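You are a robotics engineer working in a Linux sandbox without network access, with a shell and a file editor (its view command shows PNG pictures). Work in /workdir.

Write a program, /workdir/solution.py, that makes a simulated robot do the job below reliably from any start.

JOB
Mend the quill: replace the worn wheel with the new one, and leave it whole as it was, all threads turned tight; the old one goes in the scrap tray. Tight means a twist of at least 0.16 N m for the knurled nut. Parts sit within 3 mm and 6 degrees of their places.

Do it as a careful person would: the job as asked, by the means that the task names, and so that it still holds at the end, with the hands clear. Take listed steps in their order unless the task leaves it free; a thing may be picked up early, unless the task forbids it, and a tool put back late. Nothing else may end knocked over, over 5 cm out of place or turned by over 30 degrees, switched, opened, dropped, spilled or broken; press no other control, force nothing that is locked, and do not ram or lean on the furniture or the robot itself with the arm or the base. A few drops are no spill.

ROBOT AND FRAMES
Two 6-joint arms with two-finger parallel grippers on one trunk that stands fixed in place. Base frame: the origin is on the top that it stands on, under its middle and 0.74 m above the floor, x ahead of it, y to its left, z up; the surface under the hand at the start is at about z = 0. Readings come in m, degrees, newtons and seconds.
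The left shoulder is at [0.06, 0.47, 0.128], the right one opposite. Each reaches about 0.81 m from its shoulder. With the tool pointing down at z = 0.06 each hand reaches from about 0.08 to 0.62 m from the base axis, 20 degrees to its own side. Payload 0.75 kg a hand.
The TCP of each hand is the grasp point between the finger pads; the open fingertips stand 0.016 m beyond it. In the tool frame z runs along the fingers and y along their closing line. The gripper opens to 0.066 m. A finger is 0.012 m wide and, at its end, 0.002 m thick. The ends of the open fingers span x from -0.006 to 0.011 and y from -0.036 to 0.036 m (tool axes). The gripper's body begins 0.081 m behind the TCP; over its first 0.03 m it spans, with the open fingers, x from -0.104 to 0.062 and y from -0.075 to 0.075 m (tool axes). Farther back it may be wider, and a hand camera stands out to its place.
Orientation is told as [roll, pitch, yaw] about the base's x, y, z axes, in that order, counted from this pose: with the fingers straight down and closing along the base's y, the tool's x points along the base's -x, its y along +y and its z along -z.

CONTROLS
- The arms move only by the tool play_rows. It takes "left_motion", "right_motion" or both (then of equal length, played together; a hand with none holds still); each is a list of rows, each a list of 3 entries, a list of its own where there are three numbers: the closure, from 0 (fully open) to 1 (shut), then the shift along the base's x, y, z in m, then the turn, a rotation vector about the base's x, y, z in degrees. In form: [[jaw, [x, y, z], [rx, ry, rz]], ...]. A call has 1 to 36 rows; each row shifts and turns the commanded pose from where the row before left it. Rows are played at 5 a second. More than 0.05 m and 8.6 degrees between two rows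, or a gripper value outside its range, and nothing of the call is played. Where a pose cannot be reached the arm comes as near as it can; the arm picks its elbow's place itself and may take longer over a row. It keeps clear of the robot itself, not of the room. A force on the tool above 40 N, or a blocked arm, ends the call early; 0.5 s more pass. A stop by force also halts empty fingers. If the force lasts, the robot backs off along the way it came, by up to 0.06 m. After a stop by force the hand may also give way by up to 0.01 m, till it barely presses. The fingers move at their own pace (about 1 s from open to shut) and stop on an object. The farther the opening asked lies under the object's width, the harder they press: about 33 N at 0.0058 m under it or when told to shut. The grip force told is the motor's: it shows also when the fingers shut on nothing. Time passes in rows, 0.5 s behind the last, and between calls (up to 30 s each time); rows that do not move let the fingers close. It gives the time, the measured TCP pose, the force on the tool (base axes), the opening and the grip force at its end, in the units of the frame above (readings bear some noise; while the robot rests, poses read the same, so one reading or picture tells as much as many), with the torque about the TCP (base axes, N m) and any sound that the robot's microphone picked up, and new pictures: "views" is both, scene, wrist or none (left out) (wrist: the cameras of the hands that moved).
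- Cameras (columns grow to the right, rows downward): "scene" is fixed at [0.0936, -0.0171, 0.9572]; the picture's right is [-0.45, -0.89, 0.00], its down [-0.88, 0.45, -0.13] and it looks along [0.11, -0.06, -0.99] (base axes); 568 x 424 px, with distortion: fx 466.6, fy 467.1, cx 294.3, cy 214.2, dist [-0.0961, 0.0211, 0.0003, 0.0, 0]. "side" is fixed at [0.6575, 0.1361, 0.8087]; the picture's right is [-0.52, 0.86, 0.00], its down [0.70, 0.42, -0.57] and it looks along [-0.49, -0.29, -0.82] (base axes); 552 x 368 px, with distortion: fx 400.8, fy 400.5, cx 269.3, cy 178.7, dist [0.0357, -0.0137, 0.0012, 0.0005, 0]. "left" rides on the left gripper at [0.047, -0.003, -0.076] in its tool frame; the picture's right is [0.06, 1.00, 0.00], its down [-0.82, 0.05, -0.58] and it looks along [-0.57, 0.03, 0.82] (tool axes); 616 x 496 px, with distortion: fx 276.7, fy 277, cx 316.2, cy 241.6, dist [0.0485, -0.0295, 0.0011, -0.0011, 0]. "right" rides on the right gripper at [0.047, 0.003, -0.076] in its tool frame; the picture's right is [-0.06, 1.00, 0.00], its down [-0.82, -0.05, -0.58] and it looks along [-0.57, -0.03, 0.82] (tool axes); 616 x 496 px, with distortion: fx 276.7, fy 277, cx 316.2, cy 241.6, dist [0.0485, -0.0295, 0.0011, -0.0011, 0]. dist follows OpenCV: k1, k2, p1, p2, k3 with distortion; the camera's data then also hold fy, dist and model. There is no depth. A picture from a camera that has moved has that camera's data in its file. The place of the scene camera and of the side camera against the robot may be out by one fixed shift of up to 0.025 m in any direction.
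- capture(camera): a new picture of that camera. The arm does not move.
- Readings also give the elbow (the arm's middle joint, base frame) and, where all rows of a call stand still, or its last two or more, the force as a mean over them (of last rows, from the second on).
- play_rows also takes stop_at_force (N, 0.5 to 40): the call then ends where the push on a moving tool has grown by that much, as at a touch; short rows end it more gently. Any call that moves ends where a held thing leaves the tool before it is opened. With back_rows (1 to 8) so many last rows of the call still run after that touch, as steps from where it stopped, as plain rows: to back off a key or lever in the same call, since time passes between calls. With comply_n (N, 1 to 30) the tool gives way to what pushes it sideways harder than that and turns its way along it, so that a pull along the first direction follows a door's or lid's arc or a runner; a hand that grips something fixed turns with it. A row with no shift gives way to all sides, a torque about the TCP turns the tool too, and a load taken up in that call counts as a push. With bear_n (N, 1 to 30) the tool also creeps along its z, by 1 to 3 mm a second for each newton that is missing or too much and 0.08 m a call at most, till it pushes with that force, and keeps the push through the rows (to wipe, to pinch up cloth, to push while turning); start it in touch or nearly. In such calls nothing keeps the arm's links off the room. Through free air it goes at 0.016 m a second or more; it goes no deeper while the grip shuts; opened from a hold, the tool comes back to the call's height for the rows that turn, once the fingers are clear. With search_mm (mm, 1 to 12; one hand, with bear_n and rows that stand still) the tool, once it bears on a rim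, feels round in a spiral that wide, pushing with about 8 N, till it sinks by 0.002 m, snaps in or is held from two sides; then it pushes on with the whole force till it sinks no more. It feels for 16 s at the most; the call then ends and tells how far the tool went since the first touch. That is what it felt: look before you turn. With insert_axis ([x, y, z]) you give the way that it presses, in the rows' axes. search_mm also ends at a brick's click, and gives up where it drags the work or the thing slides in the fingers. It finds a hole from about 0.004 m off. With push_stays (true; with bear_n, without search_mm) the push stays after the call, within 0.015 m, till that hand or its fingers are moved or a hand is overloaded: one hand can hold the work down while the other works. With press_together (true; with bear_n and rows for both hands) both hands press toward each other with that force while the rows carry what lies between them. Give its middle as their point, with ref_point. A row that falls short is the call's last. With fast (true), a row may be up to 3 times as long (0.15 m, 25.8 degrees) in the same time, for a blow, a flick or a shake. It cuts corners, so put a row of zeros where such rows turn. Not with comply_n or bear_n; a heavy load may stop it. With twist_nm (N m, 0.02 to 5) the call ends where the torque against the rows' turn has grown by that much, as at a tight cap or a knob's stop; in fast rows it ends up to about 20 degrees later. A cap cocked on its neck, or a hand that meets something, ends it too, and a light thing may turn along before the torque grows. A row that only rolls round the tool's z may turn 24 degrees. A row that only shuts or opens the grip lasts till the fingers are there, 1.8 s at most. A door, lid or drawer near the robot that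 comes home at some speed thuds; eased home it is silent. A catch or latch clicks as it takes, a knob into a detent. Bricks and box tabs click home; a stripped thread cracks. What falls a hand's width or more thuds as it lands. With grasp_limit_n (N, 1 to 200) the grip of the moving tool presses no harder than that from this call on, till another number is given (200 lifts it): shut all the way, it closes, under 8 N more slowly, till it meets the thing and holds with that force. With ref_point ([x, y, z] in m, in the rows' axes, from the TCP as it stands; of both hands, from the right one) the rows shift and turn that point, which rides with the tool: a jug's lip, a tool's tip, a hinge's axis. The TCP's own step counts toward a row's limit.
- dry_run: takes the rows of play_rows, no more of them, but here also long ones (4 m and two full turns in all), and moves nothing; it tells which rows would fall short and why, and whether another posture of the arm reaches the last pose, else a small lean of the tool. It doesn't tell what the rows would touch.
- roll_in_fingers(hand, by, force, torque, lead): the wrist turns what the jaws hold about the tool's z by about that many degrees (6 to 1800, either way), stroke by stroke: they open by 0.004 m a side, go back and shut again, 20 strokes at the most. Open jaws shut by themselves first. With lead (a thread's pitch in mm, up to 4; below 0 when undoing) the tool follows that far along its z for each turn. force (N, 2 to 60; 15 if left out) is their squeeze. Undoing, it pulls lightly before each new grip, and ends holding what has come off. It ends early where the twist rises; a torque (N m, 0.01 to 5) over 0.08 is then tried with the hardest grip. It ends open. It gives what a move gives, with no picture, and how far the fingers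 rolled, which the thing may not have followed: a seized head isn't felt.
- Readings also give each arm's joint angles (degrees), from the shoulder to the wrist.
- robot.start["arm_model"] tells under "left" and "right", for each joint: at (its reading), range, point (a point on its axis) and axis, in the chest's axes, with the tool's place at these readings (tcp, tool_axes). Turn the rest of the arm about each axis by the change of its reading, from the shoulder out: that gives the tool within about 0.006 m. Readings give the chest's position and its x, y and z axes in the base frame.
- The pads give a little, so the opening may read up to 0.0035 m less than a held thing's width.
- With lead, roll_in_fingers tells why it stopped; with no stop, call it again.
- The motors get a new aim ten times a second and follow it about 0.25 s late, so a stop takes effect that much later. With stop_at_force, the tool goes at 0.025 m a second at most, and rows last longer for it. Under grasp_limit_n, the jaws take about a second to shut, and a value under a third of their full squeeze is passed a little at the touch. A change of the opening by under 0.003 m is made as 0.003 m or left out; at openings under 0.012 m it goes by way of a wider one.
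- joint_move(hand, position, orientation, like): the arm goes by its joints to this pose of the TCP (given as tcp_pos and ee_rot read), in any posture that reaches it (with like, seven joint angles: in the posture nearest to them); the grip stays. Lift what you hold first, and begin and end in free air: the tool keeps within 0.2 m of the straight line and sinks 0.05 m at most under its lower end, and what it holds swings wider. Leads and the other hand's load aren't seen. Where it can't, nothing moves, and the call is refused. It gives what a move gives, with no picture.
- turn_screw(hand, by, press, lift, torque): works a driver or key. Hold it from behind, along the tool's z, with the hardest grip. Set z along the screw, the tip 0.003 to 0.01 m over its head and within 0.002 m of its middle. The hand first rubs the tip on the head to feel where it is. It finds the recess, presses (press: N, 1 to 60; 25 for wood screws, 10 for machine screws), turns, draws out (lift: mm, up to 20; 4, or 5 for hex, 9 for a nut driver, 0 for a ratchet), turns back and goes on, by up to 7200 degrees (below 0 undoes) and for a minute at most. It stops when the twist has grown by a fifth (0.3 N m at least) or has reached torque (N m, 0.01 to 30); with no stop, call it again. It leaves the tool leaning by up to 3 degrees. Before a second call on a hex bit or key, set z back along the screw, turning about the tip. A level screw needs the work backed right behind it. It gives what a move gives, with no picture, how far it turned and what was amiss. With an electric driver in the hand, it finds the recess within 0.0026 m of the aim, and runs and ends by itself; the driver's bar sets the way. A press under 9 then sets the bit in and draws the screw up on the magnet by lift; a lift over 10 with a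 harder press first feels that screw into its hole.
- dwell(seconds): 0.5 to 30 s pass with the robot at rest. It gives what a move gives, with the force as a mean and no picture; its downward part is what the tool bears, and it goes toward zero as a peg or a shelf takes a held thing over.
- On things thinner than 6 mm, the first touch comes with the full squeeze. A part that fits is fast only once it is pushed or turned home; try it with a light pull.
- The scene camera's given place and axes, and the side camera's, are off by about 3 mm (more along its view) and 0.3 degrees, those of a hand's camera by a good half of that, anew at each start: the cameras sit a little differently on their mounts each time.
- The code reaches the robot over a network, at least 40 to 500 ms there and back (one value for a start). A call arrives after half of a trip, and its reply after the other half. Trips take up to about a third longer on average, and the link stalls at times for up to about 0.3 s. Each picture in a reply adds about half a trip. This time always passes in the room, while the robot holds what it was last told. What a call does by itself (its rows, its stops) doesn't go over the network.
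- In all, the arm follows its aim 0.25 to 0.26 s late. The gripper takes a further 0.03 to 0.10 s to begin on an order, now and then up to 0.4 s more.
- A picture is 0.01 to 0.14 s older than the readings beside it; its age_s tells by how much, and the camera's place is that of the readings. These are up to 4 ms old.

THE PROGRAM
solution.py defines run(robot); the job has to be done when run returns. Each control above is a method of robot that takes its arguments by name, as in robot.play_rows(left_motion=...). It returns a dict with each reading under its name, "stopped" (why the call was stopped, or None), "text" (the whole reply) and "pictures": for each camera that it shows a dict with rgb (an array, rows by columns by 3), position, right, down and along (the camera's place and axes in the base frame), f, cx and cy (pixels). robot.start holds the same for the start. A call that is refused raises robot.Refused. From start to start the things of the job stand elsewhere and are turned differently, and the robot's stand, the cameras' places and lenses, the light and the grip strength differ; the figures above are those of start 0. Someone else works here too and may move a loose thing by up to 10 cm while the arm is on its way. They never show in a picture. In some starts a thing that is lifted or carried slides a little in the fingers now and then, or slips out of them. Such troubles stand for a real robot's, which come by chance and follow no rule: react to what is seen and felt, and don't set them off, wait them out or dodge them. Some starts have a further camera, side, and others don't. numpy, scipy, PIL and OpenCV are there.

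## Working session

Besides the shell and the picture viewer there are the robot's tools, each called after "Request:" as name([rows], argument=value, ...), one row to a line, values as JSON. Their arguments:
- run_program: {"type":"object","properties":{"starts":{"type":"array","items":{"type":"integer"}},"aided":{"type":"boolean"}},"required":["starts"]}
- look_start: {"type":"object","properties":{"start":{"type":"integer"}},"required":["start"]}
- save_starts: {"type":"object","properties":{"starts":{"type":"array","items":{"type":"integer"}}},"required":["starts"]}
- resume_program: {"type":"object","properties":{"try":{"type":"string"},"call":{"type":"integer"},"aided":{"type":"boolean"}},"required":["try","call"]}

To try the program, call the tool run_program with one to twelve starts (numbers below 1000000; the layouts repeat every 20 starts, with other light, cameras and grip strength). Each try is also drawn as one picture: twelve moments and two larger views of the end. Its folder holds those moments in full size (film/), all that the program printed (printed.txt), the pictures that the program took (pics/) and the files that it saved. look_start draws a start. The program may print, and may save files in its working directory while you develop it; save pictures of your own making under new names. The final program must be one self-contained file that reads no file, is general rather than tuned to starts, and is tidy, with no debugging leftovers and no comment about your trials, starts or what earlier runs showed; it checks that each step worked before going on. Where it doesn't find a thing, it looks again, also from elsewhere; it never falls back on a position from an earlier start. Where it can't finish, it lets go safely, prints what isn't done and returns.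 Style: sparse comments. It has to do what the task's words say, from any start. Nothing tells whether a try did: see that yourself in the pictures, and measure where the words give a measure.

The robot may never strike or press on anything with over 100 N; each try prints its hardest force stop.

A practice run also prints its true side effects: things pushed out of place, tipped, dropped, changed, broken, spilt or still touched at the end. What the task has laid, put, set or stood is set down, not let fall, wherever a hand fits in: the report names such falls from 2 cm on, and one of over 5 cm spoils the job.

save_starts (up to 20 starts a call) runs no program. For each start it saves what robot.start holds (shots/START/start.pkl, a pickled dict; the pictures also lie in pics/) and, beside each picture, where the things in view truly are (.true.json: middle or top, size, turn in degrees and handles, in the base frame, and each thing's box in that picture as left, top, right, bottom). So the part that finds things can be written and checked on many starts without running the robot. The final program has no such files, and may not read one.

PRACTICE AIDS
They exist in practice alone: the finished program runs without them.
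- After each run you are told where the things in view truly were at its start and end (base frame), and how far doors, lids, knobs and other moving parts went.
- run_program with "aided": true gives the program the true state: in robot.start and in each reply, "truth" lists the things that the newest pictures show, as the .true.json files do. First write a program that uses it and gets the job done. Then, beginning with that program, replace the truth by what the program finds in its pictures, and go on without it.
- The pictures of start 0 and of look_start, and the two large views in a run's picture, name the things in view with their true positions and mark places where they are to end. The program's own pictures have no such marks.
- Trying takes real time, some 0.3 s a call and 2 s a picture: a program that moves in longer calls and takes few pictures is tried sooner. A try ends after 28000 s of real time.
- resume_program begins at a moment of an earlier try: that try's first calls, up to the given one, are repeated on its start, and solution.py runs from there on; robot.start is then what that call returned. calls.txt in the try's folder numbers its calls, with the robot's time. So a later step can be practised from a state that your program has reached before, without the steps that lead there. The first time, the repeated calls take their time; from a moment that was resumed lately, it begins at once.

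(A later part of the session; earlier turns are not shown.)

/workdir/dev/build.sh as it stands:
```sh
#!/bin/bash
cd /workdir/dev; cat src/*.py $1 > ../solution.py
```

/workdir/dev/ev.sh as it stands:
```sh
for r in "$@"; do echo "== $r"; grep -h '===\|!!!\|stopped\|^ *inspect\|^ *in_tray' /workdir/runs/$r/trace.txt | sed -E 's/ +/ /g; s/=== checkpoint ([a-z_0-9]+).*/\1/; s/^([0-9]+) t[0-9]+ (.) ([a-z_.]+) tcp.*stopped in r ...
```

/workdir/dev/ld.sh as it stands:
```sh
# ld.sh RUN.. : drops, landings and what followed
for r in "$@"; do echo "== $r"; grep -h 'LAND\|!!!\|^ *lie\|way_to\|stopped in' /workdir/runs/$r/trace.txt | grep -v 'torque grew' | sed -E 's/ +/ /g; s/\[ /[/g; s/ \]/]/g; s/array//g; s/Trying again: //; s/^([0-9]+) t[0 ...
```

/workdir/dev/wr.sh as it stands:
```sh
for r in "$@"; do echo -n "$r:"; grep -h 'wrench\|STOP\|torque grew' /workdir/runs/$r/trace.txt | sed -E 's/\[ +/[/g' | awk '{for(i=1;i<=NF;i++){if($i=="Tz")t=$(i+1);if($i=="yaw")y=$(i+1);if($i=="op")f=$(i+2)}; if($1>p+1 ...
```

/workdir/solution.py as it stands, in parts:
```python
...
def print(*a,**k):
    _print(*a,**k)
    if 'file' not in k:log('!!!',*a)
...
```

```bash
cd /workdir && sed -n 330,580p dev/src/g_job.py
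```

```text
    def loosen(self, lift):
        for _ in range(6):
            self.grip_nut(lift, -SWEEP)
            if any(len(felt) > 5 and max(felt[-3:]) < 0.16 for felt in self.wrench(8 * DEG, 14)):
                return
        raise Trouble("the nut does not come loose")

    def unscrew(self):
        """Turn the nut off stroke by stroke; near the thread's end it is tried with a light pull after each short turn."""
        arm = self.worker
        lift = self.round_nut()
        if lift is None:
            return
        least = THREAD if lift < SEATED else THREAD - 0.002
        lift *= lift > SEATED
        if lift < least:
            self.loosen(lift)
            lift += (arm.twist + SWEEP) / TURN * PITCH
        else:
            self.grip_nut(lift, -SWEEP)
        for _ in range(24):
            self.hold(arm, NUT, self.seat(NUT, min(lift, THREAD)))
            if lift > least and self.draw_off(arm, 0.008):
                return
            arm.held = None
            if arm.twist > SWEEP - 20 * DEG:
                self.grip_nut(min(lift, THREAD), -SWEEP)
            angle = min(SWEEP - arm.twist, max(least - lift, 0) / PITCH * TURN + 70 * DEG)
            arm.roll_to(arm.twist + angle, rise=angle / TURN * PITCH)
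            if arm.opening < 2 * NUT.radius - 0.004:
                raise Setback("the fingers slipped off the nut")
            lift += angle / TURN * PITCH
        raise Setback("the nut does not come off")

    def draw_off(self, arm, pull):
        """Slide the held part up off the spindle; False, and no longer held, if it stays when the aim is pull above it."""
        part, start = arm.held, arm.pose
        way = STUD_TOP + 0.014 - (start @ arm.grasp)[2, 3] + part.height
        risen, refused, strain = 0.0, 0.0, np.zeros(6)
        while risen < way - 0.004:
            wanted = 0.005 if risen < 0.003 or refused else 0.01
            moved = arm.move(raised(start, risen + wanted), pace=0.005)
            rise = arm.pose[2, 3] - start[2, 3] - risen
            risen += rise
            refused, strain = (refused + wanted - rise, strain + arm.unspent) if rise < wanted / 3 else (0.0, np.zeros(6))
            if not moved or refused > pull:
                arm.held, arm.lag = None, arm.lag + strain * moved
                arm.relax()
                return False
        self.stack.remove(part)
        return True

    def strip(self, arm, part):
        """Take the flange or a wheel off the spindle."""
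        lift = self.inspect(part)
        if lift is None:
            return
        yaw, lean = self.engage(arm)
        lie = self.seat(part, lift * (lift > SEATED))
        pose = reaching(part, lie, yaw, lean)
        if arm is not self.worker:
            arm.grip(FULL_OPENING)
            self.travel(arm, raised(pose, CRUISE - pose[2, 3]))
        arm.move(raised(pose, part.bite + 0.018), pace=0.012)
        if arm is not self.worker or lift > SEATED:
            lie = self.measure(arm.look(), part, lie[:3, 3])
        self.take(arm, part, lie, yaw, lean)
        if not self.draw_off(arm, 0.024):
            raise Setback(f"the {part.name} does not come off")

    def tray_arm(self):
        return min(self.arms, key=lambda arm: norm(self.tray[:2, 3] - arm.pivots[1, :2]))

    def remove(self, part):
        if part is NUT:
            self.unscrew()
        else:
            self.strip(self.tray_arm() if part is WORN else self.worker, part)
        self.jammed = False
        if part is not WORN and self.worker.held:
            self.put_aside(self.worker, self.worker)

    def scrap(self, part):
        arm = next((arm for arm in self.arms if arm.held), self.tray_arm())
        if not arm.held:
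            try:
                self.fetch(part, arm, leeway=75 * DEG)
            except Trouble:
                self.scrapped = self.in_tray(next(self.views()), part)
                if self.scrapped:
                    return
                raise
        for _ in range(4):
            yaw = self.way_down(arm, self.tray[:2, 3])
            if yaw is None:
                break
            self.travel(arm, setting(arm, self.tray[:2, 3] - (0.02 + 0.07 * arm.lean) * heading(yaw), 0.068, yaw), part)
            tray, share = find_tray(self.examine(arm), self.tray[:2, 3], 0.12, pull=1.0)
            if share > 0.15 and norm((tray - self.tray)[:2, 3]) < 0.015:
                self.travel(arm, setting(arm, tray[:2, 3], 0.048, yaw), part)
                self.put(arm, tray[:2, 3], TRAY_FLOOR, yaw)
                self.lift(arm, 0.05)
                self.scrapped = self.in_tray(arm.look(), part) or self.in_tray(next(self.views()), part)
                if self.scrapped:
                    return
                break
            self.locate_tray()
        raise Setback(f"the {part.name} did not get into the tray")

    def in_tray(self, view, part):
        (score, xy), = part.spot(view, self.tray[:2, 3], 0.07, in_tray=True)
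        _, wood, red = wood_and_red(view, grid_about(xy, 0.045, 0.002), TRAY_FLOOR)
        return score > 0.55 and red.sum() > max(wood.sum(), 0.1 * red.size)

    def slide_on(self, part, entry, end):
        """Lower the held part over the spindle: its foot finds the edge at the height entry and goes down to end."""
        arm = self.worker
        yaw, through = arm.facing(self.axis), max(entry - 0.006, end - 0.004)

        def pose(foot, shift=(0, 0)):
            return holding(arm.grasp, np.r_[self.axis + shift, foot + part.height], yaw)

        self.travel(arm, pose(STUD_TOP + 0.02))
        for shift in SHIFTS:
            self.examine(arm)
            arm.settle(pose(STUD_TOP + 0.011, shift), 0.001, 0.004)
            if arm.lower(pose(entry + 0.006, shift), 0.005) < 0.003:
                arm.settle(pose(entry + 0.004, shift), 0.0004, 0.002, 0.4 * DEG)
                foot = through + arm.lower(pose(through, shift), 0.002)
                if end < through and foot < entry - 0.003:
                    foot = end - 0.006 + arm.lower(pose(end - 0.006, shift), 0.004)
                if foot < (entry + end) / 2 and foot < end + 0.006:
                    return
            arm.move(raised(arm.pose, pose(STUD_TOP + 0.012)[2, 3] - arm.pose[2, 3]), pace=0.006)
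        raise Setback(f"the {part.name} does not go on")

    def fit_on(self, part):
        self.fetch(part, self.worker)
        self.slide_on(part, *((STUD_TOP, NUT.seat + THREAD) if part is NUT else (SHOULDER_TOP, part.seat)))
        self.release(self.worker, part.bite)
        self.stack.append(part)
        if part is not NUT:
            self.check(part)

    def check(self, part):
        lift = self.inspect(part)
        self.jammed = lift is not None and part is not NUT and lift > SEATED

    def screw_down(self, part):
        arm = self.worker
        lift, met = self.round_nut(), False
        if lift is None:
            return
        for _ in range(14):
            self.grip_nut(lift, SWEEP)
            if met and any(len(felt) > 2 and np.mean(felt[-3:]) > TIGHT_READING for felt in self.wrench(-3 * DEG, 14)):
                break
            if lift > THREAD - 0.0025:
                arm.lower(raised(arm.pose, -0.006), stay=True)
            height = arm.pose[2, 3]
            met = not arm.roll_to(-SWEEP, 9 * DEG, rise=-(arm.twist + SWEEP) / TURN * PITCH, twist_nm=0.15)
            if arm.pose[2, 3] > height + 0.001:
                arm.lower(raised(arm.pose, height - 0.004 - arm.pose[2, 3]))
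                continue
            lift = max(lift - (SWEEP - arm.twist) / TURN * PITCH, 0)
        else:
            raise Setback("the nut does not get tight")
        arm.relax()
        self.release(arm, part.bite)
        lift = self.inspect(part)
        self.tight, self.jammed = lift is not None and lift < SEATED, lift is not None and lift >= SEATED

    def next_step(self):
        """What is to be done next, and to which part."""
        if self.jammed or self.stack != WHOLE[:len(self.stack)]:
            return self.remove, self.stack[-1]
        if not self.scrapped:
            return self.scrap, WORN
        if self.stack != WHOLE:
            return self.fit_on, WHOLE[len(self.stack)]
        return self.screw_down, NUT

    def clear_hands(self):
        for arm in self.arms:
            if arm.held:
                self.put_aside(arm, self.tray_arm() if arm.held is WORN else self.worker)
            elif arm.pose[2, 3] < CRUISE - 0.015:
                arm.grip(FULL_OPENING)
                self.lift(arm, min(0.06, CRUISE - arm.pose[2, 3]))

    def recover(self, part):
        """After a setback: free the hands, and see whether the part is on the spindle or where else."""
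        self.fallen.add(part)
        self.clear_hands()
        if part not in self.places:
            self.check(part)
        if part not in self.stack and part not in self.places:
            self.locate(part)

    def work(self):
        if self.worker is None:
            self.survey()
        doubtful = None
        for _ in range(40):
            step, part = (self.recover, doubtful) if doubtful else self.next_step()
            try:
                step(part)
                doubtful = None
            except (Setback, self.robot.Refused) as setback:
                print(f"Trying again: {setback}")
                doubtful = part
            if self.tight:
                return
        raise Trouble("too many setbacks")

    def left_undone(self):
        tasks = [(WORN not in self.stack, "taking the worn wheel off"), (self.scrapped, "putting it in the scrap tray")]
        tasks += [(self.stack[:k + 1] == WHOLE[:k + 1], f"fitting the {part.name}") for k, part in enumerate(WHOLE)]
        return [task for done, task in tasks + [(self.tight, "tightening the nut")] if not done]

    def withdraw(self):
        """Set down what is still held, if need be where the hand is, and take the hands away."""
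        for _ in range(2):
            try:
                self.clear_hands()
                for arm in self.arms:
                    self.park(arm)
                return
            except (Trouble, Setback, self.robot.Refused):
                for arm in self.arms:
                    if arm.held:
                        arm.held = None
                        arm.lower(raised(arm.pose, -arm.pose[2, 3]), 0.006)
                        arm.grip(min(arm.opening + 0.013, FULL_OPENING))


def run(robot):
    job = Job(robot)
    try:
        job.work()
    except (Trouble, Setback, robot.Refused) as trouble:
        print(f"Stopped: {trouble}")
    job.withdraw()
    undone = job.left_undone()
    print("Not done: " + ", ".join(undone) if undone else "The quill is mended and the worn wheel is in the scrap tray.")
```

```bash
cd /workdir && cat dev/chaos.py | head -70; dev/build.sh; python3 -m pyflakes solution.py 2>&1 | head; python3 - <<'E'
import ast,re
src=open('/workdir/solution.py').read()
t=ast.parse(src)
names=set()
for n in ast.walk(t):
    if isinstance(n,(ast.FunctionDef,ast.ClassDef)): names.add(n.name)
for n in t.body:
    if isinstance(n,ast.Assign):
        for x in ast.walk(n.targets[0]):
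            if isinstance(x,ast.Name): names.add(x.id)
for nm in sorted(names):
    c=len(re.findall(r'\b'+nm+r'\b',src))
    if c<2: print('unused',nm)
print(max(map(len,src.splitlines())), len(src.splitlines()))
E
```

```text
RNG=np.random.default_rng(int(time.time()*1000)%2**31);CH=dict(rows=None,drops=0,target=None,max=5,p=.8,setbacks=0)
_hold=Handling.hold
def _h(arm,part,lie):
    _hold(arm,part,lie)
    CH['rows']=int(RNG.integers(0,11)) if part in CH['target'] and RNG.random()<CH['p'] and CH['drops']<CH['max'] else None
Handling.hold=staticmethod(_h)
_send=Arm.send
def _s(self,steps,**o):
    w=where()
    if self.held and CH['rows'] is not None and ('travel' in w or ('draw_off' in w and RNG.random()<.1)):
        if CH['rows']<len(steps):
            k=CH['rows'];CH['rows']=None;CH['drops']+=1;CH['setbacks']=0;part=self.held;self.held=None
            if len(steps)>1 and k==0:k=1
            st=(steps+[np.zeros(6)]*3)[:k+3][-36:];jaw=1-(2*part.radius+.004)/FULL_OPENING
            self.call('play_rows',**{self.side+'_motion':[[self.jaw if i<k else jaw,s[:3].tolist(),(s[3:]/DEG).tolist()] for i,s in enumerate(st)]})
            for s in st:self.aimed=spin(s[3:])@self.aimed
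            self.lag=np.zeros(6);self.grip(0);at=self.pose[:3,3]-np.r_[JOB[0].axis,0]
            r=self.robot.capture(camera='scene');CH['last']=(part.name,w,at.round(3))
            self.lost[part]=self.pose[:2,3];log('DROP',part.name,w,at.round(3))
            raise Setback(f"the {part.name} slipped out of the fingers")
        CH['rows']-=len(steps)
    return _send(self,steps,**o)
Arm.send=_s
_rec=Job.recover
def _r(self,part):
    CH['setbacks']+=1
    if CH['setbacks']>CH.get('patience',4):raise Trouble('chaos: gave up')
    _rec(self,part)
    if 'last' in CH:
        v=next(self.views());T=SHOTS[-1]['truth'] or []
        q=[t for t in self.robot.start['truth'] if t['name'][:4] in('knur','worn')];me=[t for t in T if part.name.split()[0] in t['name']]
        log('LAND',*CH.pop('last'),'->',[(np.round(np.array(t['centre'])-np.r_[q[0]['centre'][:2],0],3),t['tilt'],t['foot_top_z']) for t in me if 'centre' in t],'call',NCALL[0])
Job.recover=_r
def main(robot):
    CH['target']=[[NUT],[FLANGE],[NEW,WORN],[NUT]][int(RNG.integers(0,4))];log('target',[p.name for p in CH['target']])
    _run(robot)
python3.13: No module named pyflakes
unused __add__
unused __getitem__
unused run
132 1626
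```

```bash
cd /workdir && sed -i 's/max=5,p=.8/max=2,p=.9/' dev/chaos.py && dev/build.sh "tracer.py chaos.py" && python3 -c "import ast;ast.parse(open('solution.py').read())"
```

```text
(no output)
```

Request:
run_program(starts=[75,76,77,78,79,80,81,82,83,84], aided=true)

```text
start 75: the program ran to its end; ended at 842 s after 561 calls; force stops 0; side effects: none; picture: runs/044_start75/film.png
truly, at the start (base frame, m): new wheel middle [0.301, 0.252, 0.016], turned 101.0 degrees; wheel flange middle [0.315, 0.05, 0.113], turned -90.0 degrees; knurled nut middle [0.315, 0.05, 0.126], turned -90.0 degrees; worn wheel middle [0.315, 0.05, 0.092], turned -90.0 degrees; scrap tray top [0.264, -0.22, 0.004], turned -58.0 degrees; scrap tray middle [0.264, -0.22, 0.013], turned -58.0 degrees; leaflet middle [0.604, 0.154, 0.133], turned -104.0 degrees
truly, at the end (base frame, m): new wheel middle [0.315, 0.05, 0.092], turned 85.0 degrees; wheel flange middle [0.315, 0.05, 0.113], turned -141.0 degrees; knurled nut middle [0.315, 0.05, 0.126], turned -102.0 degrees; worn wheel middle [0.264, -0.221, 0.02], turned -106.0 degrees; scrap tray top [0.265, -0.219, 0.004], turned -58.0 degrees; dust mask middle [0.67, 0.54, 0.032], turned -65.0 degrees; tape measure middle [0.69, -0.42, 0.033], turned -120.0 degrees; scrap tray middle [0.265, -0.219, 0.013], turned -58.0 degrees; leaflet middle [0.604, 0.154, 0.133], turned -104.0 degrees
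Trying again: the flange slipped out of the fingers
Trying again: the flange slipped out of the fingers
Trying again: the nut could not be made out
The quill is mended and the worn wheel is in the scrap tray.

start 76: the program ran to its end; ended at 714 s after 572 calls; force stops 0; side effects: none; picture: runs/044_start76/film.png
truly, at the start (base frame, m): new wheel middle [0.197, 0.289, 0.016], turned -94.0 degrees; wheel flange middle [0.265, 0.1, 0.113], turned -90.0 degrees; knurled nut middle [0.265, 0.1, 0.126], turned -90.0 degrees; worn wheel middle [0.265, 0.1, 0.092], turned -90.0 degrees; scrap tray top [0.231, -0.121, 0.004], turned -119.0 degrees; leaflet middle [0.525, 0.239, 0.133], turned -103.0 degrees
truly, at the end (base frame, m): new wheel middle [0.265, 0.1, 0.092], turned -100.0 degrees; wheel flange middle [0.265, 0.1, 0.113], turned -90.0 degrees; knurled nut middle [0.265, 0.1, 0.126], turned 99.0 degrees; worn wheel middle [0.238, -0.123, 0.02], turned -17.0 degrees; scrap tray top [0.231, -0.119, 0.004], turned -119.0 degrees; leaflet middle [0.525, 0.239, 0.133], turned -103.0 degrees; dust mask middle [0.62, 0.59, 0.032], turned -65.0 degrees; tape measure middle [0.64, -0.37, 0.033], turned -120.0 degrees; torch middle [0.63, -0.78, 0.022], turned -78.0 degrees
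Trying again: the nut slipped out of the fingers
Trying again: the nut slipped out of the fingers
Trying again: the fingers missed the flange
The quill is mended and the worn wheel is in the scrap tray.

start 77: the program ran to its end; ended at 830 s after 519 calls; force stops 0; side effects: none; picture: runs/044_start77/film.png
truly, at the start (base frame, m): new wheel middle [0.407, 0.365, 0.016], turned -35.0 degrees; wheel flange middle [0.315, 0.1, 0.113], turned -90.0 degrees; knurled nut middle [0.315, 0.1, 0.126], turned -90.0 degrees; worn wheel middle [0.315, 0.1, 0.092], turned -90.0 degrees; scrap tray top [0.256, -0.169, 0.004], turned -101.0 degrees; leaflet middle [0.616, 0.068, 0.133], turned -76.0 degrees; scrap tray middle [0.256, -0.169, 0.013], turned -101.0 degrees
truly, at the end (base frame, m): new wheel middle [0.315, 0.1, 0.092], turned -73.0 degrees; wheel flange middle [0.315, 0.1, 0.113], turned -93.0 degrees; knurled nut middle [0.315, 0.1, 0.126], turned 40.0 degrees; worn wheel middle [0.253, -0.168, 0.02], turned -160.0 degrees; scrap tray top [0.258, -0.167, 0.004], turned -101.0 degrees; dust mask middle [0.67, 0.59, 0.032], turned -65.0 degrees; tape measure middle [0.69, -0.37, 0.033], turned -120.0 degrees; scrap tray middle [0.258, -0.167, 0.013], turned -101.0 degrees
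Trying again: the nut slipped out of the fingers
Trying again: the nut slipped out of the fingers
The quill is mended and the worn wheel is in the scrap tray.

start 78: the program ran to its end; ended at 899 s after 653 calls; force stops 0; side effects: none; picture: runs/044_start78/film.png
truly, at the start (base frame, m): new wheel middle [0.367, 0.088, 0.016], turned -54.0 degrees; wheel flange middle [0.265, 0.1, 0.113], turned -90.0 degrees; knurled nut middle [0.265, 0.1, 0.126], turned -90.0 degrees; worn wheel middle [0.265, 0.1, 0.092], turned -90.0 degrees; scrap tray top [0.16, -0.055, 0.004], turned -104.0 degrees; scrap tray middle [0.16, -0.055, 0.013], turned -104.0 degrees; leaflet middle [0.524, 0.13, 0.133], turned -91.0 degrees
truly, at the end (base frame, m): new wheel middle [0.265, 0.1, 0.092], turned -21.0 degrees; wheel flange middle [0.265, 0.1, 0.113], turned -90.0 degrees; knurled nut middle [0.265, 0.1, 0.126], turned 170.0 degrees; worn wheel middle [0.154, -0.091, 0.02], turned -52.0 degrees; scrap tray top [0.153, -0.094, 0.004], turned -127.0 degrees; dust mask middle [0.62, 0.59, 0.032], turned -65.0 degrees; tape measure middle [0.64, -0.37, 0.033], turned -120.0 degrees; leaflet middle [0.524, 0.13, 0.133], turned -91.0 degrees
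Trying again: the worn wheel slipped out of the fingers
Trying again: the worn wheel slipped out of the fingers
Trying again: the new wheel slipped out of the fingers
The quill is mended and the worn wheel is in the scrap tray.

start 79: the program ran to its end; ended at 843 s after 610 calls; force stops 0; side effects: none; picture: runs/044_start79/film.png
truly, at the start (base frame, m): new wheel middle [0.432, 0.016, 0.016], turned -14.0 degrees; wheel flange middle [0.315, 0.0, 0.113], turned -90.0 degrees; knurled nut middle [0.315, 0.0, 0.126], turned -90.0 degrees; worn wheel middle [0.315, 0.0, 0.092], turned -90.0 degrees; scrap tray top [0.273, -0.288, 0.004], turned -124.0 degrees; scrap tray middle [0.273, -0.288, 0.013], turned -124.0 degrees; leaflet middle [0.6, -0.123, 0.133], turned -90.0 degrees
truly, at the end (base frame, m): new wheel middle [0.315, 0.0, 0.092], turned -5.0 degrees; wheel flange middle [0.315, 0.0, 0.113], turned -90.0 degrees; knurled nut middle [0.315, 0.0, 0.126], turned 39.0 degrees; worn wheel middle [0.27, -0.296, 0.02], turned -137.0 degrees; scrap tray top [0.271, -0.293, 0.004], turned -125.0 degrees; scrap tray middle [0.271, -0.293, 0.013], turned -125.0 degrees; dust mask middle [0.67, 0.49, 0.032], turned -65.0 degrees; tape measure middle [0.69, -0.47, 0.033], turned -120.0 degrees
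Trying again: the nut slipped out of the fingers
Trying again: the nut slipped out of the fingers
The quill is mended and the worn wheel is in the scrap tray.

start 80: the program ran to its end; ended at 733 s after 590 calls; force stops 0; side effects: none; picture: runs/044_start80/film.png
truly, at the start (base frame, m): new wheel middle [0.254, 0.09, 0.016], turned -34.0 degrees; wheel flange middle [0.265, -0.05, 0.113], turned -90.0 degrees; knurled nut middle [0.265, -0.05, 0.126], turned -90.0 degrees; worn wheel middle [0.265, -0.05, 0.092], turned -90.0 degrees; scrap tray top [0.228, -0.232, 0.004], turned -60.0 degrees; scrap tray middle [0.228, -0.232, 0.013], turned -60.0 degrees; leaflet middle [0.558, -0.137, 0.133], turned -103.0 degrees; dust mask middle [0.62, 0.44, 0.032], turned -65.0 degrees
truly, at the end (base frame, m): new wheel middle [0.265, -0.05, 0.092], turned -66.0 degrees; wheel flange middle [0.265, -0.05, 0.113], turned 175.0 degrees; knurled nut middle [0.265, -0.05, 0.126], turned 168.0 degrees; worn wheel middle [0.227, -0.256, 0.02], turned 84.0 degrees; scrap tray top [0.228, -0.252, 0.004], turned -62.0 degrees; dust mask middle [0.62, 0.44, 0.032], turned -65.0 degrees; tape measure middle [0.64, -0.52, 0.033], turned -120.0 degrees; scrap tray middle [0.228, -0.252, 0.013], turned -62.0 degrees; leaflet middle [0.558, -0.137, 0.133], turned -103.0 degrees; desk calendar middle [0.63, 0.82, 0.065], turned -105.0 degrees
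Trying again: the worn wheel slipped out of the fingers
Trying again: the worn wheel slipped out of the fingers
The quill is mended and the worn wheel is in the scrap tray.

start 81: the program ran to its end; ended at 740 s after 566 calls; force stops 0; side effects: none; picture: runs/044_start81/film.png
truly, at the start (base frame, m): new wheel middle [0.397, 0.139, 0.016], turned 11.0 degrees; wheel flange middle [0.265, 0.1, 0.113], turned -90.0 degrees; knurled nut middle [0.265, 0.1, 0.126], turned -90.0 degrees; worn wheel middle [0.265, 0.1, 0.092], turned -90.0 degrees; scrap tray top [0.337, -0.171, 0.004], turned -100.0 degrees; scrap tray middle [0.337, -0.171, 0.013], turned -100.0 degrees; leaflet middle [0.59, 0.011, 0.133], turned -97.0 degrees
truly, at the end (base frame, m): new wheel middle [0.265, 0.1, 0.092], turned -6.0 degrees; wheel flange middle [0.265, 0.1, 0.113], turned -91.0 degrees; knurled nut middle [0.265, 0.1, 0.126], turned 120.0 degrees; worn wheel middle [0.335, -0.17, 0.02], turned -158.0 degrees; scrap tray top [0.339, -0.169, 0.004], turned -100.0 degrees; tape measure middle [0.64, -0.37, 0.033], turned -120.0 degrees; scrap tray middle [0.339, -0.169, 0.013], turned -100.0 degrees; torch middle [0.63, -0.78, 0.022], turned -78.0 degrees
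Trying again: the nut slipped out of the fingers
Trying again: the nut slipped out of the fingers
The quill is mended and the worn wheel is in the scrap tray.

start 82: the program ran to its end; ended at 827 s after 593 calls; force stops 0; side effects: none; picture: runs/044_start82/film.png
truly, at the start (base frame, m): new wheel middle [0.298, 0.144, 0.016], turned -136.0 degrees; wheel flange middle [0.315, 0.05, 0.113], turned -90.0 degrees; knurled nut middle [0.315, 0.05, 0.126], turned -90.0 degrees; worn wheel middle [0.315, 0.05, 0.092], turned -90.0 degrees; scrap tray top [0.291, -0.139, 0.004], turned -87.0 degrees; scrap tray middle [0.291, -0.139, 0.013], turned -87.0 degrees; leaflet middle [0.547, -0.008, 0.133], turned -80.0 degrees
truly, at the end (base frame, m): new wheel middle [0.315, 0.05, 0.092], turned 145.0 degrees; wheel flange middle [0.315, 0.05, 0.113], turned -2.0 degrees; knurled nut middle [0.315, 0.05, 0.126], turned 175.0 degrees; worn wheel middle [0.292, -0.14, 0.02], turned -130.0 degrees; scrap tray top [0.292, -0.138, 0.004], turned -87.0 degrees; dust mask middle [0.67, 0.54, 0.032], turned -65.0 degrees; tape measure middle [0.69, -0.42, 0.033], turned -120.0 degrees; scrap tray middle [0.292, -0.138, 0.013], turned -87.0 degrees
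Trying again: the flange slipped out of the fingers
Trying again: the new wheel slipped out of the fingers
Trying again: the flange slipped out of the fingers
The quill is mended and the worn wheel is in the scrap tray.

start 83: the program ran to its end; ended at 980 s after 774 calls; force stops 0; side effects: none; picture: runs/044_start83/film.png
truly, at the start (base frame, m): new wheel middle [0.381, 0.127, 0.016], turned -167.0 degrees; wheel flange middle [0.265, 0.05, 0.113], turned -90.0 degrees; knurled nut middle [0.265, 0.05, 0.126], turned -90.0 degrees; worn wheel middle [0.265, 0.05, 0.092], turned -90.0 degrees; scrap tray top [0.3, -0.25, 0.004], turned -105.0 degrees; scrap tray middle [0.3, -0.25, 0.013], turned -105.0 degrees; leaflet middle [0.567, 0.132, 0.133], turned -83.0 degrees
truly, at the end (base frame, m): new wheel middle [0.265, 0.05, 0.092], turned 172.0 degrees; wheel flange middle [0.265, 0.05, 0.113], turned -25.0 degrees; knurled nut middle [0.265, 0.05, 0.126], turned -23.0 degrees; worn wheel middle [0.304, -0.251, 0.02], turned -118.0 degrees; scrap tray top [0.302, -0.25, 0.004], turned -105.0 degrees; dust mask middle [0.62, 0.54, 0.032], turned -65.0 degrees; tape measure middle [0.64, -0.42, 0.033], turned -120.0 degrees; scrap tray middle [0.302, -0.25, 0.013], turned -105.0 degrees; leaflet middle [0.567, 0.132, 0.133], turned -83.0 degrees
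Trying again: the nut slipped out of the fingers
Trying again: the flange could not be made out
Trying again: the nut slipped out of the fingers
The quill is mended and the worn wheel is in the scrap tray.

start 84: the program ran to its end; ended at 730 s after 557 calls; force stops 0; side effects: none; picture: runs/044_start84/film.png
truly, at the start (base frame, m): new wheel middle [0.368, 0.286, 0.016], turned 178.0 degrees; wheel flange middle [0.315, 0.05, 0.113], turned -90.0 degrees; knurled nut middle [0.315, 0.05, 0.126], turned -90.0 degrees; worn wheel middle [0.315, 0.05, 0.092], turned -90.0 degrees; scrap tray top [0.305, -0.183, 0.004], turned -126.0 degrees; scrap tray middle [0.305, -0.183, 0.013], turned -126.0 degrees; leaflet middle [0.563, -0.033, 0.133], turned -102.0 degrees
truly, at the end (base frame, m): new wheel middle [0.315, 0.05, 0.092], turned 153.0 degrees; wheel flange middle [0.315, 0.05, 0.113], turned -84.0 degrees; knurled nut middle [0.315, 0.05, 0.126], turned -172.0 degrees; worn wheel middle [0.302, -0.179, 0.02], turned 176.0 degrees; scrap tray top [0.306, -0.182, 0.004], turned -126.0 degrees; dust mask middle [0.67, 0.54, 0.032], turned -65.0 degrees; tape measure middle [0.69, -0.42, 0.033], turned -120.0 degrees; scrap tray middle [0.306, -0.182, 0.013], turned -126.0 degrees
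Trying again: the nut slipped out of the fingers
Trying again: the nut slipped out of the fingers
The quill is mended and the worn wheel is in the scrap tray.
```

```bash
cd /workdir; cat dev/tracer.py | head -80; bash dev/ld.sh 044_start78 044_start80 044_start79; bash dev/ev.sh 044_start78 044_start80 | cut -c1-200 | head -80
```

```text
import pickle,sys,io,os,time
np.set_printoptions(suppress=True,linewidth=220,legacy="1.25")
def fmt(g):return np.r_[g[:3]*1000,g[3:]/DEG].round(2)
LOG=open('trace.txt','w');SHOTS=[];JOB=[None];NCALL=[0]
def log(*a):print(*a,file=LOG,flush=True)
def where():
    f=sys._getframe(2);o=[]
    while f:
        n=f.f_code.co_name
        if n in('run','main','work'):break
        if not n.startswith(('_','<')) and n not in('call','send','play'):o.append(n)
        f=f.f_back
    return '.'.join(o[::-1][-4:])
_call0=Arm.call
def _call(self,name,**k):
    try:return _call0(self,name,**k)
    finally:
        NCALL[0]+=1;r=self.reply;J=JOB[0];P=self.pose;ax=np.r_[J.axis,0] if J.axis is not None else np.zeros(3)
        s='%d t%.0f %s %-38s'%(NCALL[0],r['time_s'],self.side[0],where())
        pos=self.posture(P);s+=' tcp %s yaw %.0f tilt %s'%(((P[:3,3]-ax)*1e3).round(1),pos[3]/DEG,(P[:2,2]/DEG).round(1))
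        if self.held:G=P@self.grasp;s+=' foot %s ax %s'%(((apply(G,[0,0,-self.held.height])-ax)*1e3).round(1),(G[:2,2]/DEG).round(1))
        log(s,'F',self.force,'Tz',self.torque[2],'op',self.opening,r[self.side+'_finger_force'],r['stopped'] or '',*[f'{k}={v}' for k,v in r.items() if not k.startswith(('left_','right_','left joint','right joint','chest','time_s','stopped','text','pictures','truth'))])
Arm.call=_call
_look0=Arm.look
def _look(self):
    v=_look0(self);SHOTS.append(dict(tag=where(),n=NCALL[0],pic=self.reply['pictures'][self.side],cam=v.pose.copy(),pose=self.pose,mount=self.mount.copy(),truth=self.reply.get('truth'),grasp=self.grasp,held=self.held and self.held.name,axis=JOB[0].axis,Q=JOB[0].quill))
    if self.reply.get('truth'):log('   truth',[(t['name'][:6],t['centre'],t.get('tilt')) for t in self.reply['truth'] if 'centre' in t and t['name'][:4] in('new ','worn','knur','whee','scra')])
    return v
Arm.look=_look
def wrap(cls,name,show):
    f=getattr(cls,name)
    def _w(self,*a,**k):
        pre=self.pose if isinstance(self,Arm) else None
        r=f(self,*a,**k);log('   ',name,show(self,a,r,pre));return r
    setattr(cls,name,_w)
wrap(Arm,'learn',lambda s,a,r,pre:'surprise %s'%fmt(gap(pre,a[0])))
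wrap(Part,'fit',lambda s,a,r,pre:'%s moved %s share %.2f'%(s.name,fmt(gap(a[1],r[0])),r[1]))
wrap(Bench,'sight',lambda s,a,r,pre:r[1])
wrap(Bench,'notice',lambda s,a,r,pre:'%s %s %s'%(a[1].name,r,s.places.get(a[1],np.zeros(1)).round(4)))
wrap(Bench,'notice_tray',lambda s,a,r,pre:'%s %s'%(r,s.tray is not None and s.tray[:2,3]))
wrap(Handling,'way_to',lambda s,a,r,pre:r and (np.array(r)/DEG).round())
wrap(Part,'lie',lambda s,a,r,pre:'%s mid %s axis %s tilt %.0f score %.2f'%(s.name,((s.middle(r[0])-np.r_[JOB[0].axis,0])*1e3).round(1),r[0][:3,2].round(2),np.arccos(r[0][2,2])/DEG,r[1]))
wrap(Bench,'changes',lambda s,a,r,pre:[((x-s.axis)*1e3).round() for x in r])
class Pk(pickle.Pickler):
    def persistent_id(s,o):
        if isinstance(o,Part):return('part',PARTS.index(o))
        if isinstance(o,Arm):return('arm',JOB[0].arms.index(o))
        if o is JOB[0].robot:return('robot',0)
        if isinstance(o,View):return('view',{k:v for k,v in o.__dict__.items() if k not in('shades','channels')})
def checkpoint(name):
    J=JOB[0];log('=== checkpoint',name,'call',NCALL[0])
    Pk(open(f'ck_{name}.pkl','wb')).dump((J.__dict__,[{k:v for k,v in a.__dict__.items() if k!='reply'} for a in J.arms],NCALL[0]))
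def restore(robot,path):
    J=Job.__new__(Job);arms=[Arm.__new__(Arm),Arm.__new__(Arm)]
    class U(pickle.Unpickler):
        def persistent_load(s,p):
            if p[0]=='view':v=View.__new__(View);v.__dict__.update(p[1],channels={});return v
            return {'part':PARTS,'arm':arms,'robot':[robot]}[p[0]][p[1]]
    d,ad,NCALL[0]=U(open(path,'rb')).load();J.__dict__.update(d)
    for a,x in zip(arms,ad):a.__dict__.update(x);a.reply=robot.start
    JOB[0]=J;return J
class Rob:
    def __init__(s,r):s.r=r;s.start=r.start;s.Refused=r.Refused
    def __getattr__(s,n):return getattr(s.r,n)
    def dry_run(s,**k):
        NCALL[0]+=1;r=s.r.dry_run(**k)
        if 'every row' not in r['text']:log(NCALL[0],'dry',r['text'][:150])
        return r
    def capture(s,**k):
        NCALL[0]+=1;r=s.r.capture(**k);log(NCALL[0],'capture');SHOTS.append(dict(tag='scene',n=NCALL[0],pic=r['pictures'][k['camera']],truth=r.get('truth')));return r
def ck(name,label):
    f=getattr(Job,name)
    def _w(self,*a,**k):checkpoint(label(a));return f(self,*a,**k)
    setattr(Job,name,_w)
for _n in('remove','fit_on','scrap','screw_down','slide_on','recover'):ck(_n,lambda a,n=_n:'%s_%s_%d'%(n,a[0].name[:3],NCALL[0]))
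wrap(Job,'inspect',lambda s,a,r,pre:'%s %s'%(a[0].name,r))
wrap(Job,'in_tray',lambda s,a,r,pre:'%s %s'%(r,WORN.spot(a[0],s.tray[:2,3],.07,True)))
wrap(Arm,'lower',lambda s,a,r,pre:'left %.1f'%(r*1e3))
== 044_start78
 wor[115.3 -155.2 15.4] t1 1.57
LAND worn [0.117, -0.149, 0.016]), 0, [0.0, 0.032])] call 221 wor[115.7 -155. 15.4] t1 1.63 W [72. 0.] wor[114.7 -155. 16.1] t2 1.74 wor[114.6 -155.6 16.5] t2 1.66 wor[13. -161.7 15.2] t0 1.52
LAND worn [0.016, -0.158, 0.016]), 0, [0.0, 0.032])] call 288 wor[13.2 -162.9 15.7] t1 1.52 W [26. 0.] wor[12.2 -163.2 17.2] t1 1.63 wor[12.1 -162.7 17.5] t1 1.72 W [-1. 0.]
STOP 366 fetch.pick.lift.move the held thing left the t new[-74.1 -107.1 30.4] t73 0.42 new[-72.3 -108.5 30.6] t74 0.42 new[-148.6 -113.4 31.] t71 0.36 new[100.3 -10.1 15.6] t1 1.74 new[100.3 -10.2 15.6] t0 1.77 W [-96. 0.] new[100.4 -9.3 16.9] t1 1.62 new[100.5 -9.2 17.1] t1 1.46 W [-35. 0.] W [-79. 0.]
!!! The quill is mended and the worn wheel is in the scrap tray.
== 044_start80
 wor[169.6 -64.9 15.7] t1 1.45
LAND worn [0.171, -0.063, 0.016]), 180, [0.0, 0.032])] call 197 wor[169.5 -64.3 16.] t2 1.41 W [163. 0.] wor[170.3 -64.2 16.6] t2 1.44 wor[169.9 -63.9 16.8] t2 1.33 wor[135. -84.9 15.7] t1 1.75
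LAND worn [0.136, -0.083, 0.016]), 180, [0.0, 0.032])] call 260 wor[135. -85.1 15.4] t0 1.74 W [64. 0.] wor[135. -84.8 16.5] t2 1.72 wor[134.2 -84. 16.6] t5 1.52 W [96. 20.] W [79. 0.] W [43. 0.] W [133. 0.] W [90. 0.]
!!! The quill is mended and the worn wheel is in the scrap tray.
== 044_start79
 nut[25.4 -211.3 6.7] t1 2.37
LAND nut [0.026, -0.209, 0.008]), 0, [0.0, 0.015])] call 151 W [-82. 15.] W [-43. 0.] W [-77. 0.] nut[25.1 -211.2 6.6] t0 2.35 W None W [48. 0.] nut[24.6 -211.3 7.7] t3 2.29 nut[24. -211. 9.1] t4 2.20 nut[13. -194.2 6.6] t0 2.35
LAND nut [0.013, -0.192, 0.008]), 0, [0.0, 0.015])] call 436 nut[13.3 -194. 6.5] t0 2.35 W None W [56. 0.] nut[12.2 -194. 7.3] t2 2.28 nut[11.7 -194.1 8.9] t4 2.14 W [-77. 0.]
!!! The quill is mended and the worn wheel is in the scrap tray.
== 044_start78
remove_nut_5|i:nut -0.0011|remove_fla_110|i:flange -0.0007|remove_wor_143|i:worn wheel -0.0005|scrap_wor_188|!!! Trying again: the worn wheel slipped out of the fingers|recover_wor_194|i:worn wheel No
== 044_start80
remove_nut_5|i:nut -0.0013|remove_fla_110|i:flange -0.0008|remove_wor_144|i:worn wheel -0.0013|scrap_wor_165|!!! Trying again: the worn wheel slipped out of the fingers|recover_wor_170|i:worn wheel No
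```

View /workdir/runs/044_start78/film.png

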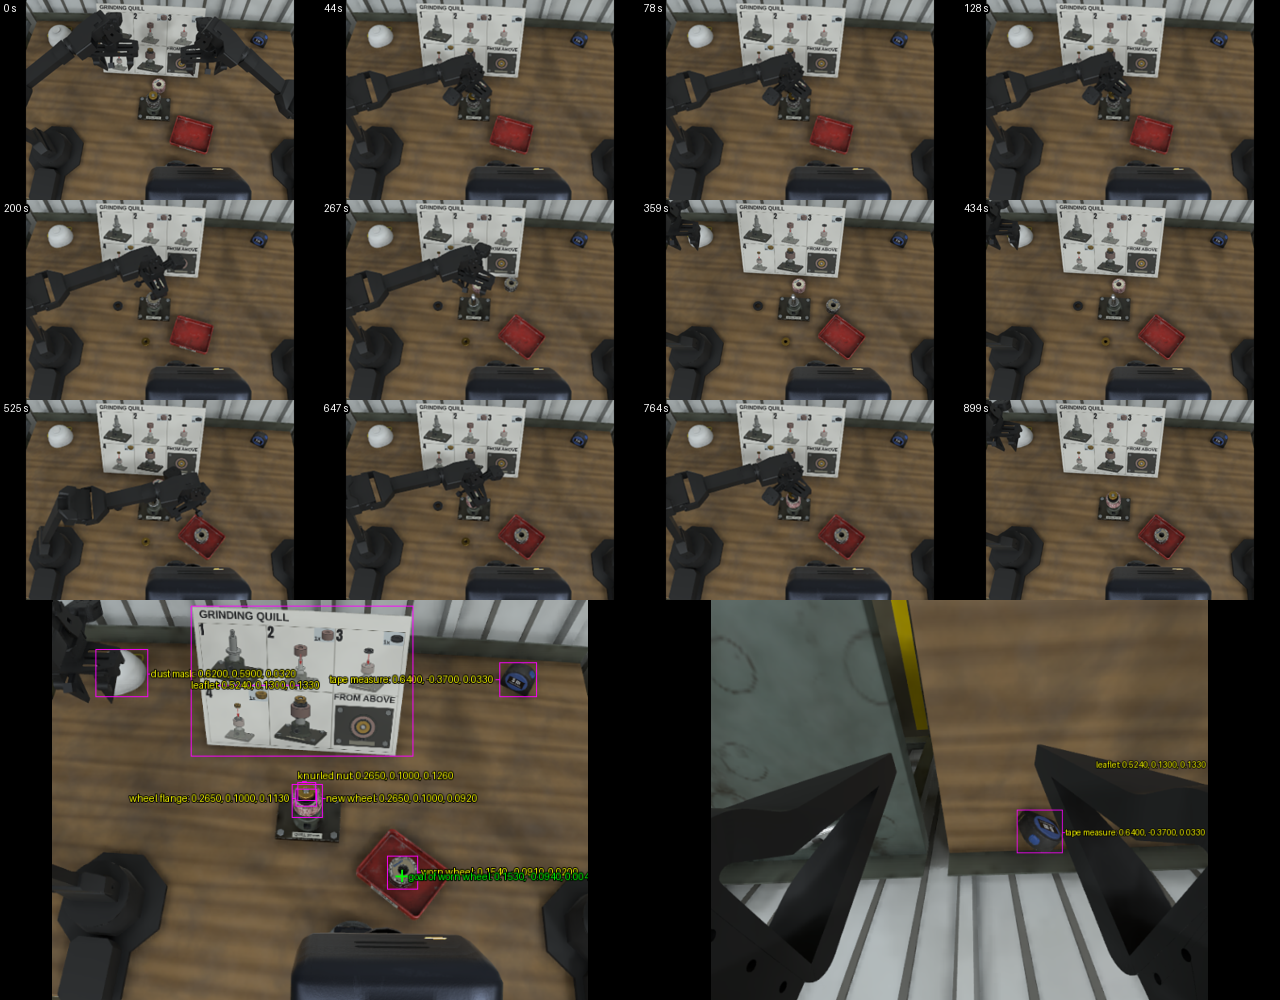

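```bash
cd /workdir && for r in 78 80; do echo == $r; grep -n -E "DROP|truth.*scra" runs/044_start$r/trace.txt | sed -E "s/.*(DROP.*)/\1/; s/^([0-9]+):.*(\('scrap[^]]*\]).*/\1 \2/" | awk '{k=$0; sub(/^[0-9]+ /,"",k); if(k!=p)print; p=k}' | head -30; done
```

```text
== 78
14 ('scrap ', [0.16, -0.055, 0.013]
DROP worn wheel scrap.travel.move [-0.017 -0.065  0.192]
273 ('scrap ', [0.153, -0.094, 0.013]
DROP worn wheel scrap.travel.move [-0.061 -0.167  0.106]
360 ('scrap ', [0.153, -0.094, 0.013]
== 80
14 ('scrap ', [0.228, -0.232, 0.013]
DROP worn wheel scrap.travel.move [-0.019 -0.087  0.158]
229 ('scrap ', [0.228, -0.253, 0.013]
DROP worn wheel scrap.travel.move [ 0.11  -0.1    0.108]
312 ('scrap ', [0.228, -0.253, 0.013]
417 ('scrap ', [0.228, -0.252, 0.013]
```

```bash
cd /workdir && for r in 75 76 83; do echo == $r; grep -n -B9 -E "!!!.*(made out|missed)" runs/044_start$r/trace.txt | cut -c1-230; done
```

```text
== 75
550-    travel miss [-0.74  3.38  2.41  0.18  0.11  0.14]
551-408 t569 l fit_on.fetch.pick.look                 tcp [-140.9    5.8   94.4] yaw -75 tilt [-0.1  0.1] F [ 1.7 -4.7  2.5] Tz -0.01 op 0.0549 0.0 
552-   truth [('new wh', [0.315, 0.05, 0.092], 0), ('wheel ', [0.315, 0.05, 0.113], 0), ('knurle', [0.175, 0.052, 0.008], 0), ('worn w', [0.264, -0.221, 0.02], 0), ('scrap ', [0.265, -0.219, 0.013], 0)]
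553-    notice nut True [0.17  0.062 0.015]
554-410 t571 l fetch.pick.travel.move                 tcp [-140.2    7.    51.5] yaw -75 tilt [ 0.2 -0.7] F [ 0.7 -1.1  3.6] Tz 0.08 op 0.0549 0.1 
555-    travel miss [-0.57  2.43  4.45 -0.68 -0.19  0.09]
556-411 t572 l fit_on.fetch.pick.look                 tcp [-140.4    7.    50.6] yaw -75 tilt [ 0.2 -0.7] F [-0.2 -0.2  5.3] Tz 0.07 op 0.0549 0.1 
557-   truth [('new wh', [0.315, 0.05, 0.092], 0), ('wheel ', [0.315, 0.05, 0.113], 0), ('knurle', [0.143, 0.105, 0.008], 0), ('worn w', [0.264, -0.221, 0.02], 0), ('scrap ', [0.265, -0.219, 0.013], 0)]
558-    fit nut moved [-6.49  0.22  9.17  0.   -0.    0.  ] share 0.06
559:!!! Trying again: the nut could not be made out
== 76
239-168 t222 l remove.strip.move                      tcp [  1.1   0.7 150.5] yaw -62 tilt [-0.  -0.1] F [ 1.1 -1.7  4.6] Tz -0.06 op 0.066 0.0 
240-169 t223 l strip.take.come_round.settle           tcp [ -0.6  -0.4 140.9] yaw -62 tilt [-0.2  0.3] F [ 1.3 -2.   5.1] Tz 0.06 op 0.066 0.0 
241-170 t224 l strip.take.come_round.settle           tcp [  0.9  -1.5 140.8] yaw -63 tilt [ 0.2 -0. ] F [ 2.7 -5.6  4.7] Tz 0.03 op 0.066 0.1 
242-171 t225 l take.come_round.lower.move             tcp [ -0.2   0.1 133.3] yaw -63 tilt [-0.2  0.2] F [ 0.5 -1.8  5.6] Tz 0.01 op 0.066 0.0 
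243-172 t226 l take.come_round.lower.move             tcp [  0.3   0.4 127.5] yaw -62 tilt [-0.2  0.2] F [ 0.5 -2.3  5.8] Tz 0.03 op 0.066 0.1 
244-    lower left -2.3
245-173 t227 l remove.strip.take.settle               tcp [  1.   -0.9 126.6] yaw -62 tilt [ 0.  -0.2] F [ 1.6 -3.9  1.1] Tz 0.01 op 0.066 0.0 
246-174 t228 l strip.take.close_on.relax              tcp [  0.6  -0.7 125.2] yaw -62 tilt [ 0.  -0.2] F [ 3.5 -8.7  3.3] Tz 0.01 op 0.066 0.0 
247-175 t229 l strip.take.close_on.grip               tcp [  0.2  -0.7 125. ] yaw -63 tilt [-0.1 -0.3] F [-0.1  0.6 -0.5] Tz 0.02 op 0.0552 32.7 
248:!!! Trying again: the fingers missed the flange
== 83
388-    travel miss [ 1.61  0.22  4.27 -0.18 -0.27 -0.22]
389-286 t347 l fit_on.fetch.pick.look                 tcp [  7. 157.  93.] yaw -37 tilt [ 0.5 -0.3] F [ 6.7 -9.6 -0.6] Tz 0.03 op 0.062 0.2 
390-   truth [('new wh', [0.265, 0.05, 0.092], 0), ('wheel ', [0.27, 0.203, 0.005], 0), ('knurle', [0.109, 0.102, 0.008], 180), ('worn w', [0.304, -0.251, 0.02], 0), ('scrap ', [0.302, -0.25, 0.013], 0)]
391-    notice flange True [0.272 0.22  0.01 ]
392-288 t348 l fetch.pick.travel.move                 tcp [  6.7 157.   42.9] yaw -37 tilt [-0.1  0.2] F [ 1.9 -1.8  4.9] Tz -0.01 op 0.062 0.2 
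393-    travel miss [-0.47  1.9   0.94  0.17  0.07 -0.13]
394-289 t349 l fit_on.fetch.pick.look                 tcp [  6.8 156.9  41.9] yaw -37 tilt [-0.1  0.2] F [ 1.6 -0.6  3.6] Tz 0.04 op 0.062 0.0 
395-   truth [('new wh', [0.265, 0.05, 0.092], 0), ('wheel ', [0.341, 0.208, 0.005], 0), ('knurle', [0.109, 0.102, 0.008], 180), ('worn w', [0.304, -0.251, 0.02], 0), ('scrap ', [0.302, -0.25, 0.013], 0)]
396-    fit flange moved [ 8.58 -7.93 -6.    0.    0.    0.  ] share 0.00
397:!!! Trying again: the flange could not be made out
```

```bash
cd /workdir && grep -ohE "(sound|heard)[a-z_]*=.*" runs/04[234]_*/trace.txt | cut -c1-80 | sort | uniq -c | sort -rn | head; grep -il crack runs/04[234]_*/trace.txt runs/04[234]_*/printed.txt | head -3; bash dev/wr.sh 044_start75 044_start78 044_start83 | cut -c1-260; dev/build.sh && cmp solution.py dev/good_plain_0102.py; grep -nE "truth|open\(|pickle|trace|start [0-9]" solution.py | head; grep -nE "#" solution.py
```

```text
     12 heard=thud
044_start75:
   [41 grip 32.8] -214:-0.35 -205:-0.26 -197:-0.09 -189:-0.01 -181:-0.04 -173:-0.07
   [543 grip 33.0] -145:-0.29 STOP
   [551 grip 33.6] 98:0.32 95:0.35 93:0.35
044_start78:
   [41 grip 33.2] -211:-0.35 -203:-0.27 -194:-0.16 -186:-0.06 -178:-0.09 -170:-0.03
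   [635 grip 32.9] -153:-0.24 STOP
   [642 grip 33.3] 101:0.32 98:0.33 95:0.33
044_start83:
   [39 grip 32.9] -217:-0.35 -210:-0.32 -201:-0.25 -193:-0.11 -185:-0.08 -177:-0.09
   [755 grip 33.1] -147:-0.26 STOP
   [764 grip 32.9] 94:0.29 91:0.33 89:0.37
78:# ---------------------------------------------------------------- pictures
304:# ---------------------------------------------------------------- the quill
357:# ---------------------------------------------------------------- the loose parts
533:# ---------------------------------------------------------------- the arms
556:        self.limits[4, 0] = 12 * DEG  # a straight wrist cannot follow the tool's turns
813:# ---------------------------------------------------------------- finding things and getting about
815:# The hand as nested prisms in its own frame: least x, greatest x, half width, and the z where each ends.
955:        # Large pale things are the leaflet, which slopes back from its foot, and the wall.
1054:# ---------------------------------------------------------------- handling the parts
1312:# ---------------------------------------------------------------- the job
```

Request:
run_program(starts=[113])

```text
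start 113: the program ran to its end; ended at 671 s after 432 calls; force stops 0; side effects: none; picture: runs/045_start113/film.png
truly, at the start (base frame, m): new wheel middle [0.246, 0.337, 0.016], turned 151.0 degrees; wheel flange middle [0.265, 0.05, 0.113], turned -90.0 degrees; knurled nut middle [0.265, 0.05, 0.126], turned -90.0 degrees; worn wheel middle [0.265, 0.05, 0.092], turned -90.0 degrees; scrap tray top [0.208, -0.172, 0.004], turned -55.0 degrees; leaflet middle [0.539, 0.069, 0.133], turned -109.0 degrees; scrap tray middle [0.208, -0.172, 0.013], turned -55.0 degrees
truly, at the end (base frame, m): new wheel middle [0.265, 0.05, 0.092], turned 122.0 degrees; wheel flange middle [0.265, 0.05, 0.113], turned -85.0 degrees; knurled nut middle [0.265, 0.05, 0.126], turned 175.0 degrees; worn wheel middle [0.209, -0.175, 0.02], turned -101.0 degrees; scrap tray top [0.208, -0.172, 0.004], turned -55.0 degrees; dust mask middle [0.62, 0.54, 0.032], turned -65.0 degrees; tape measure middle [0.64, -0.42, 0.033], turned -120.0 degrees; scrap tray middle [0.208, -0.172, 0.013], turned -55.0 degrees
The quill is mended and the worn wheel is in the scrap tray.
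```

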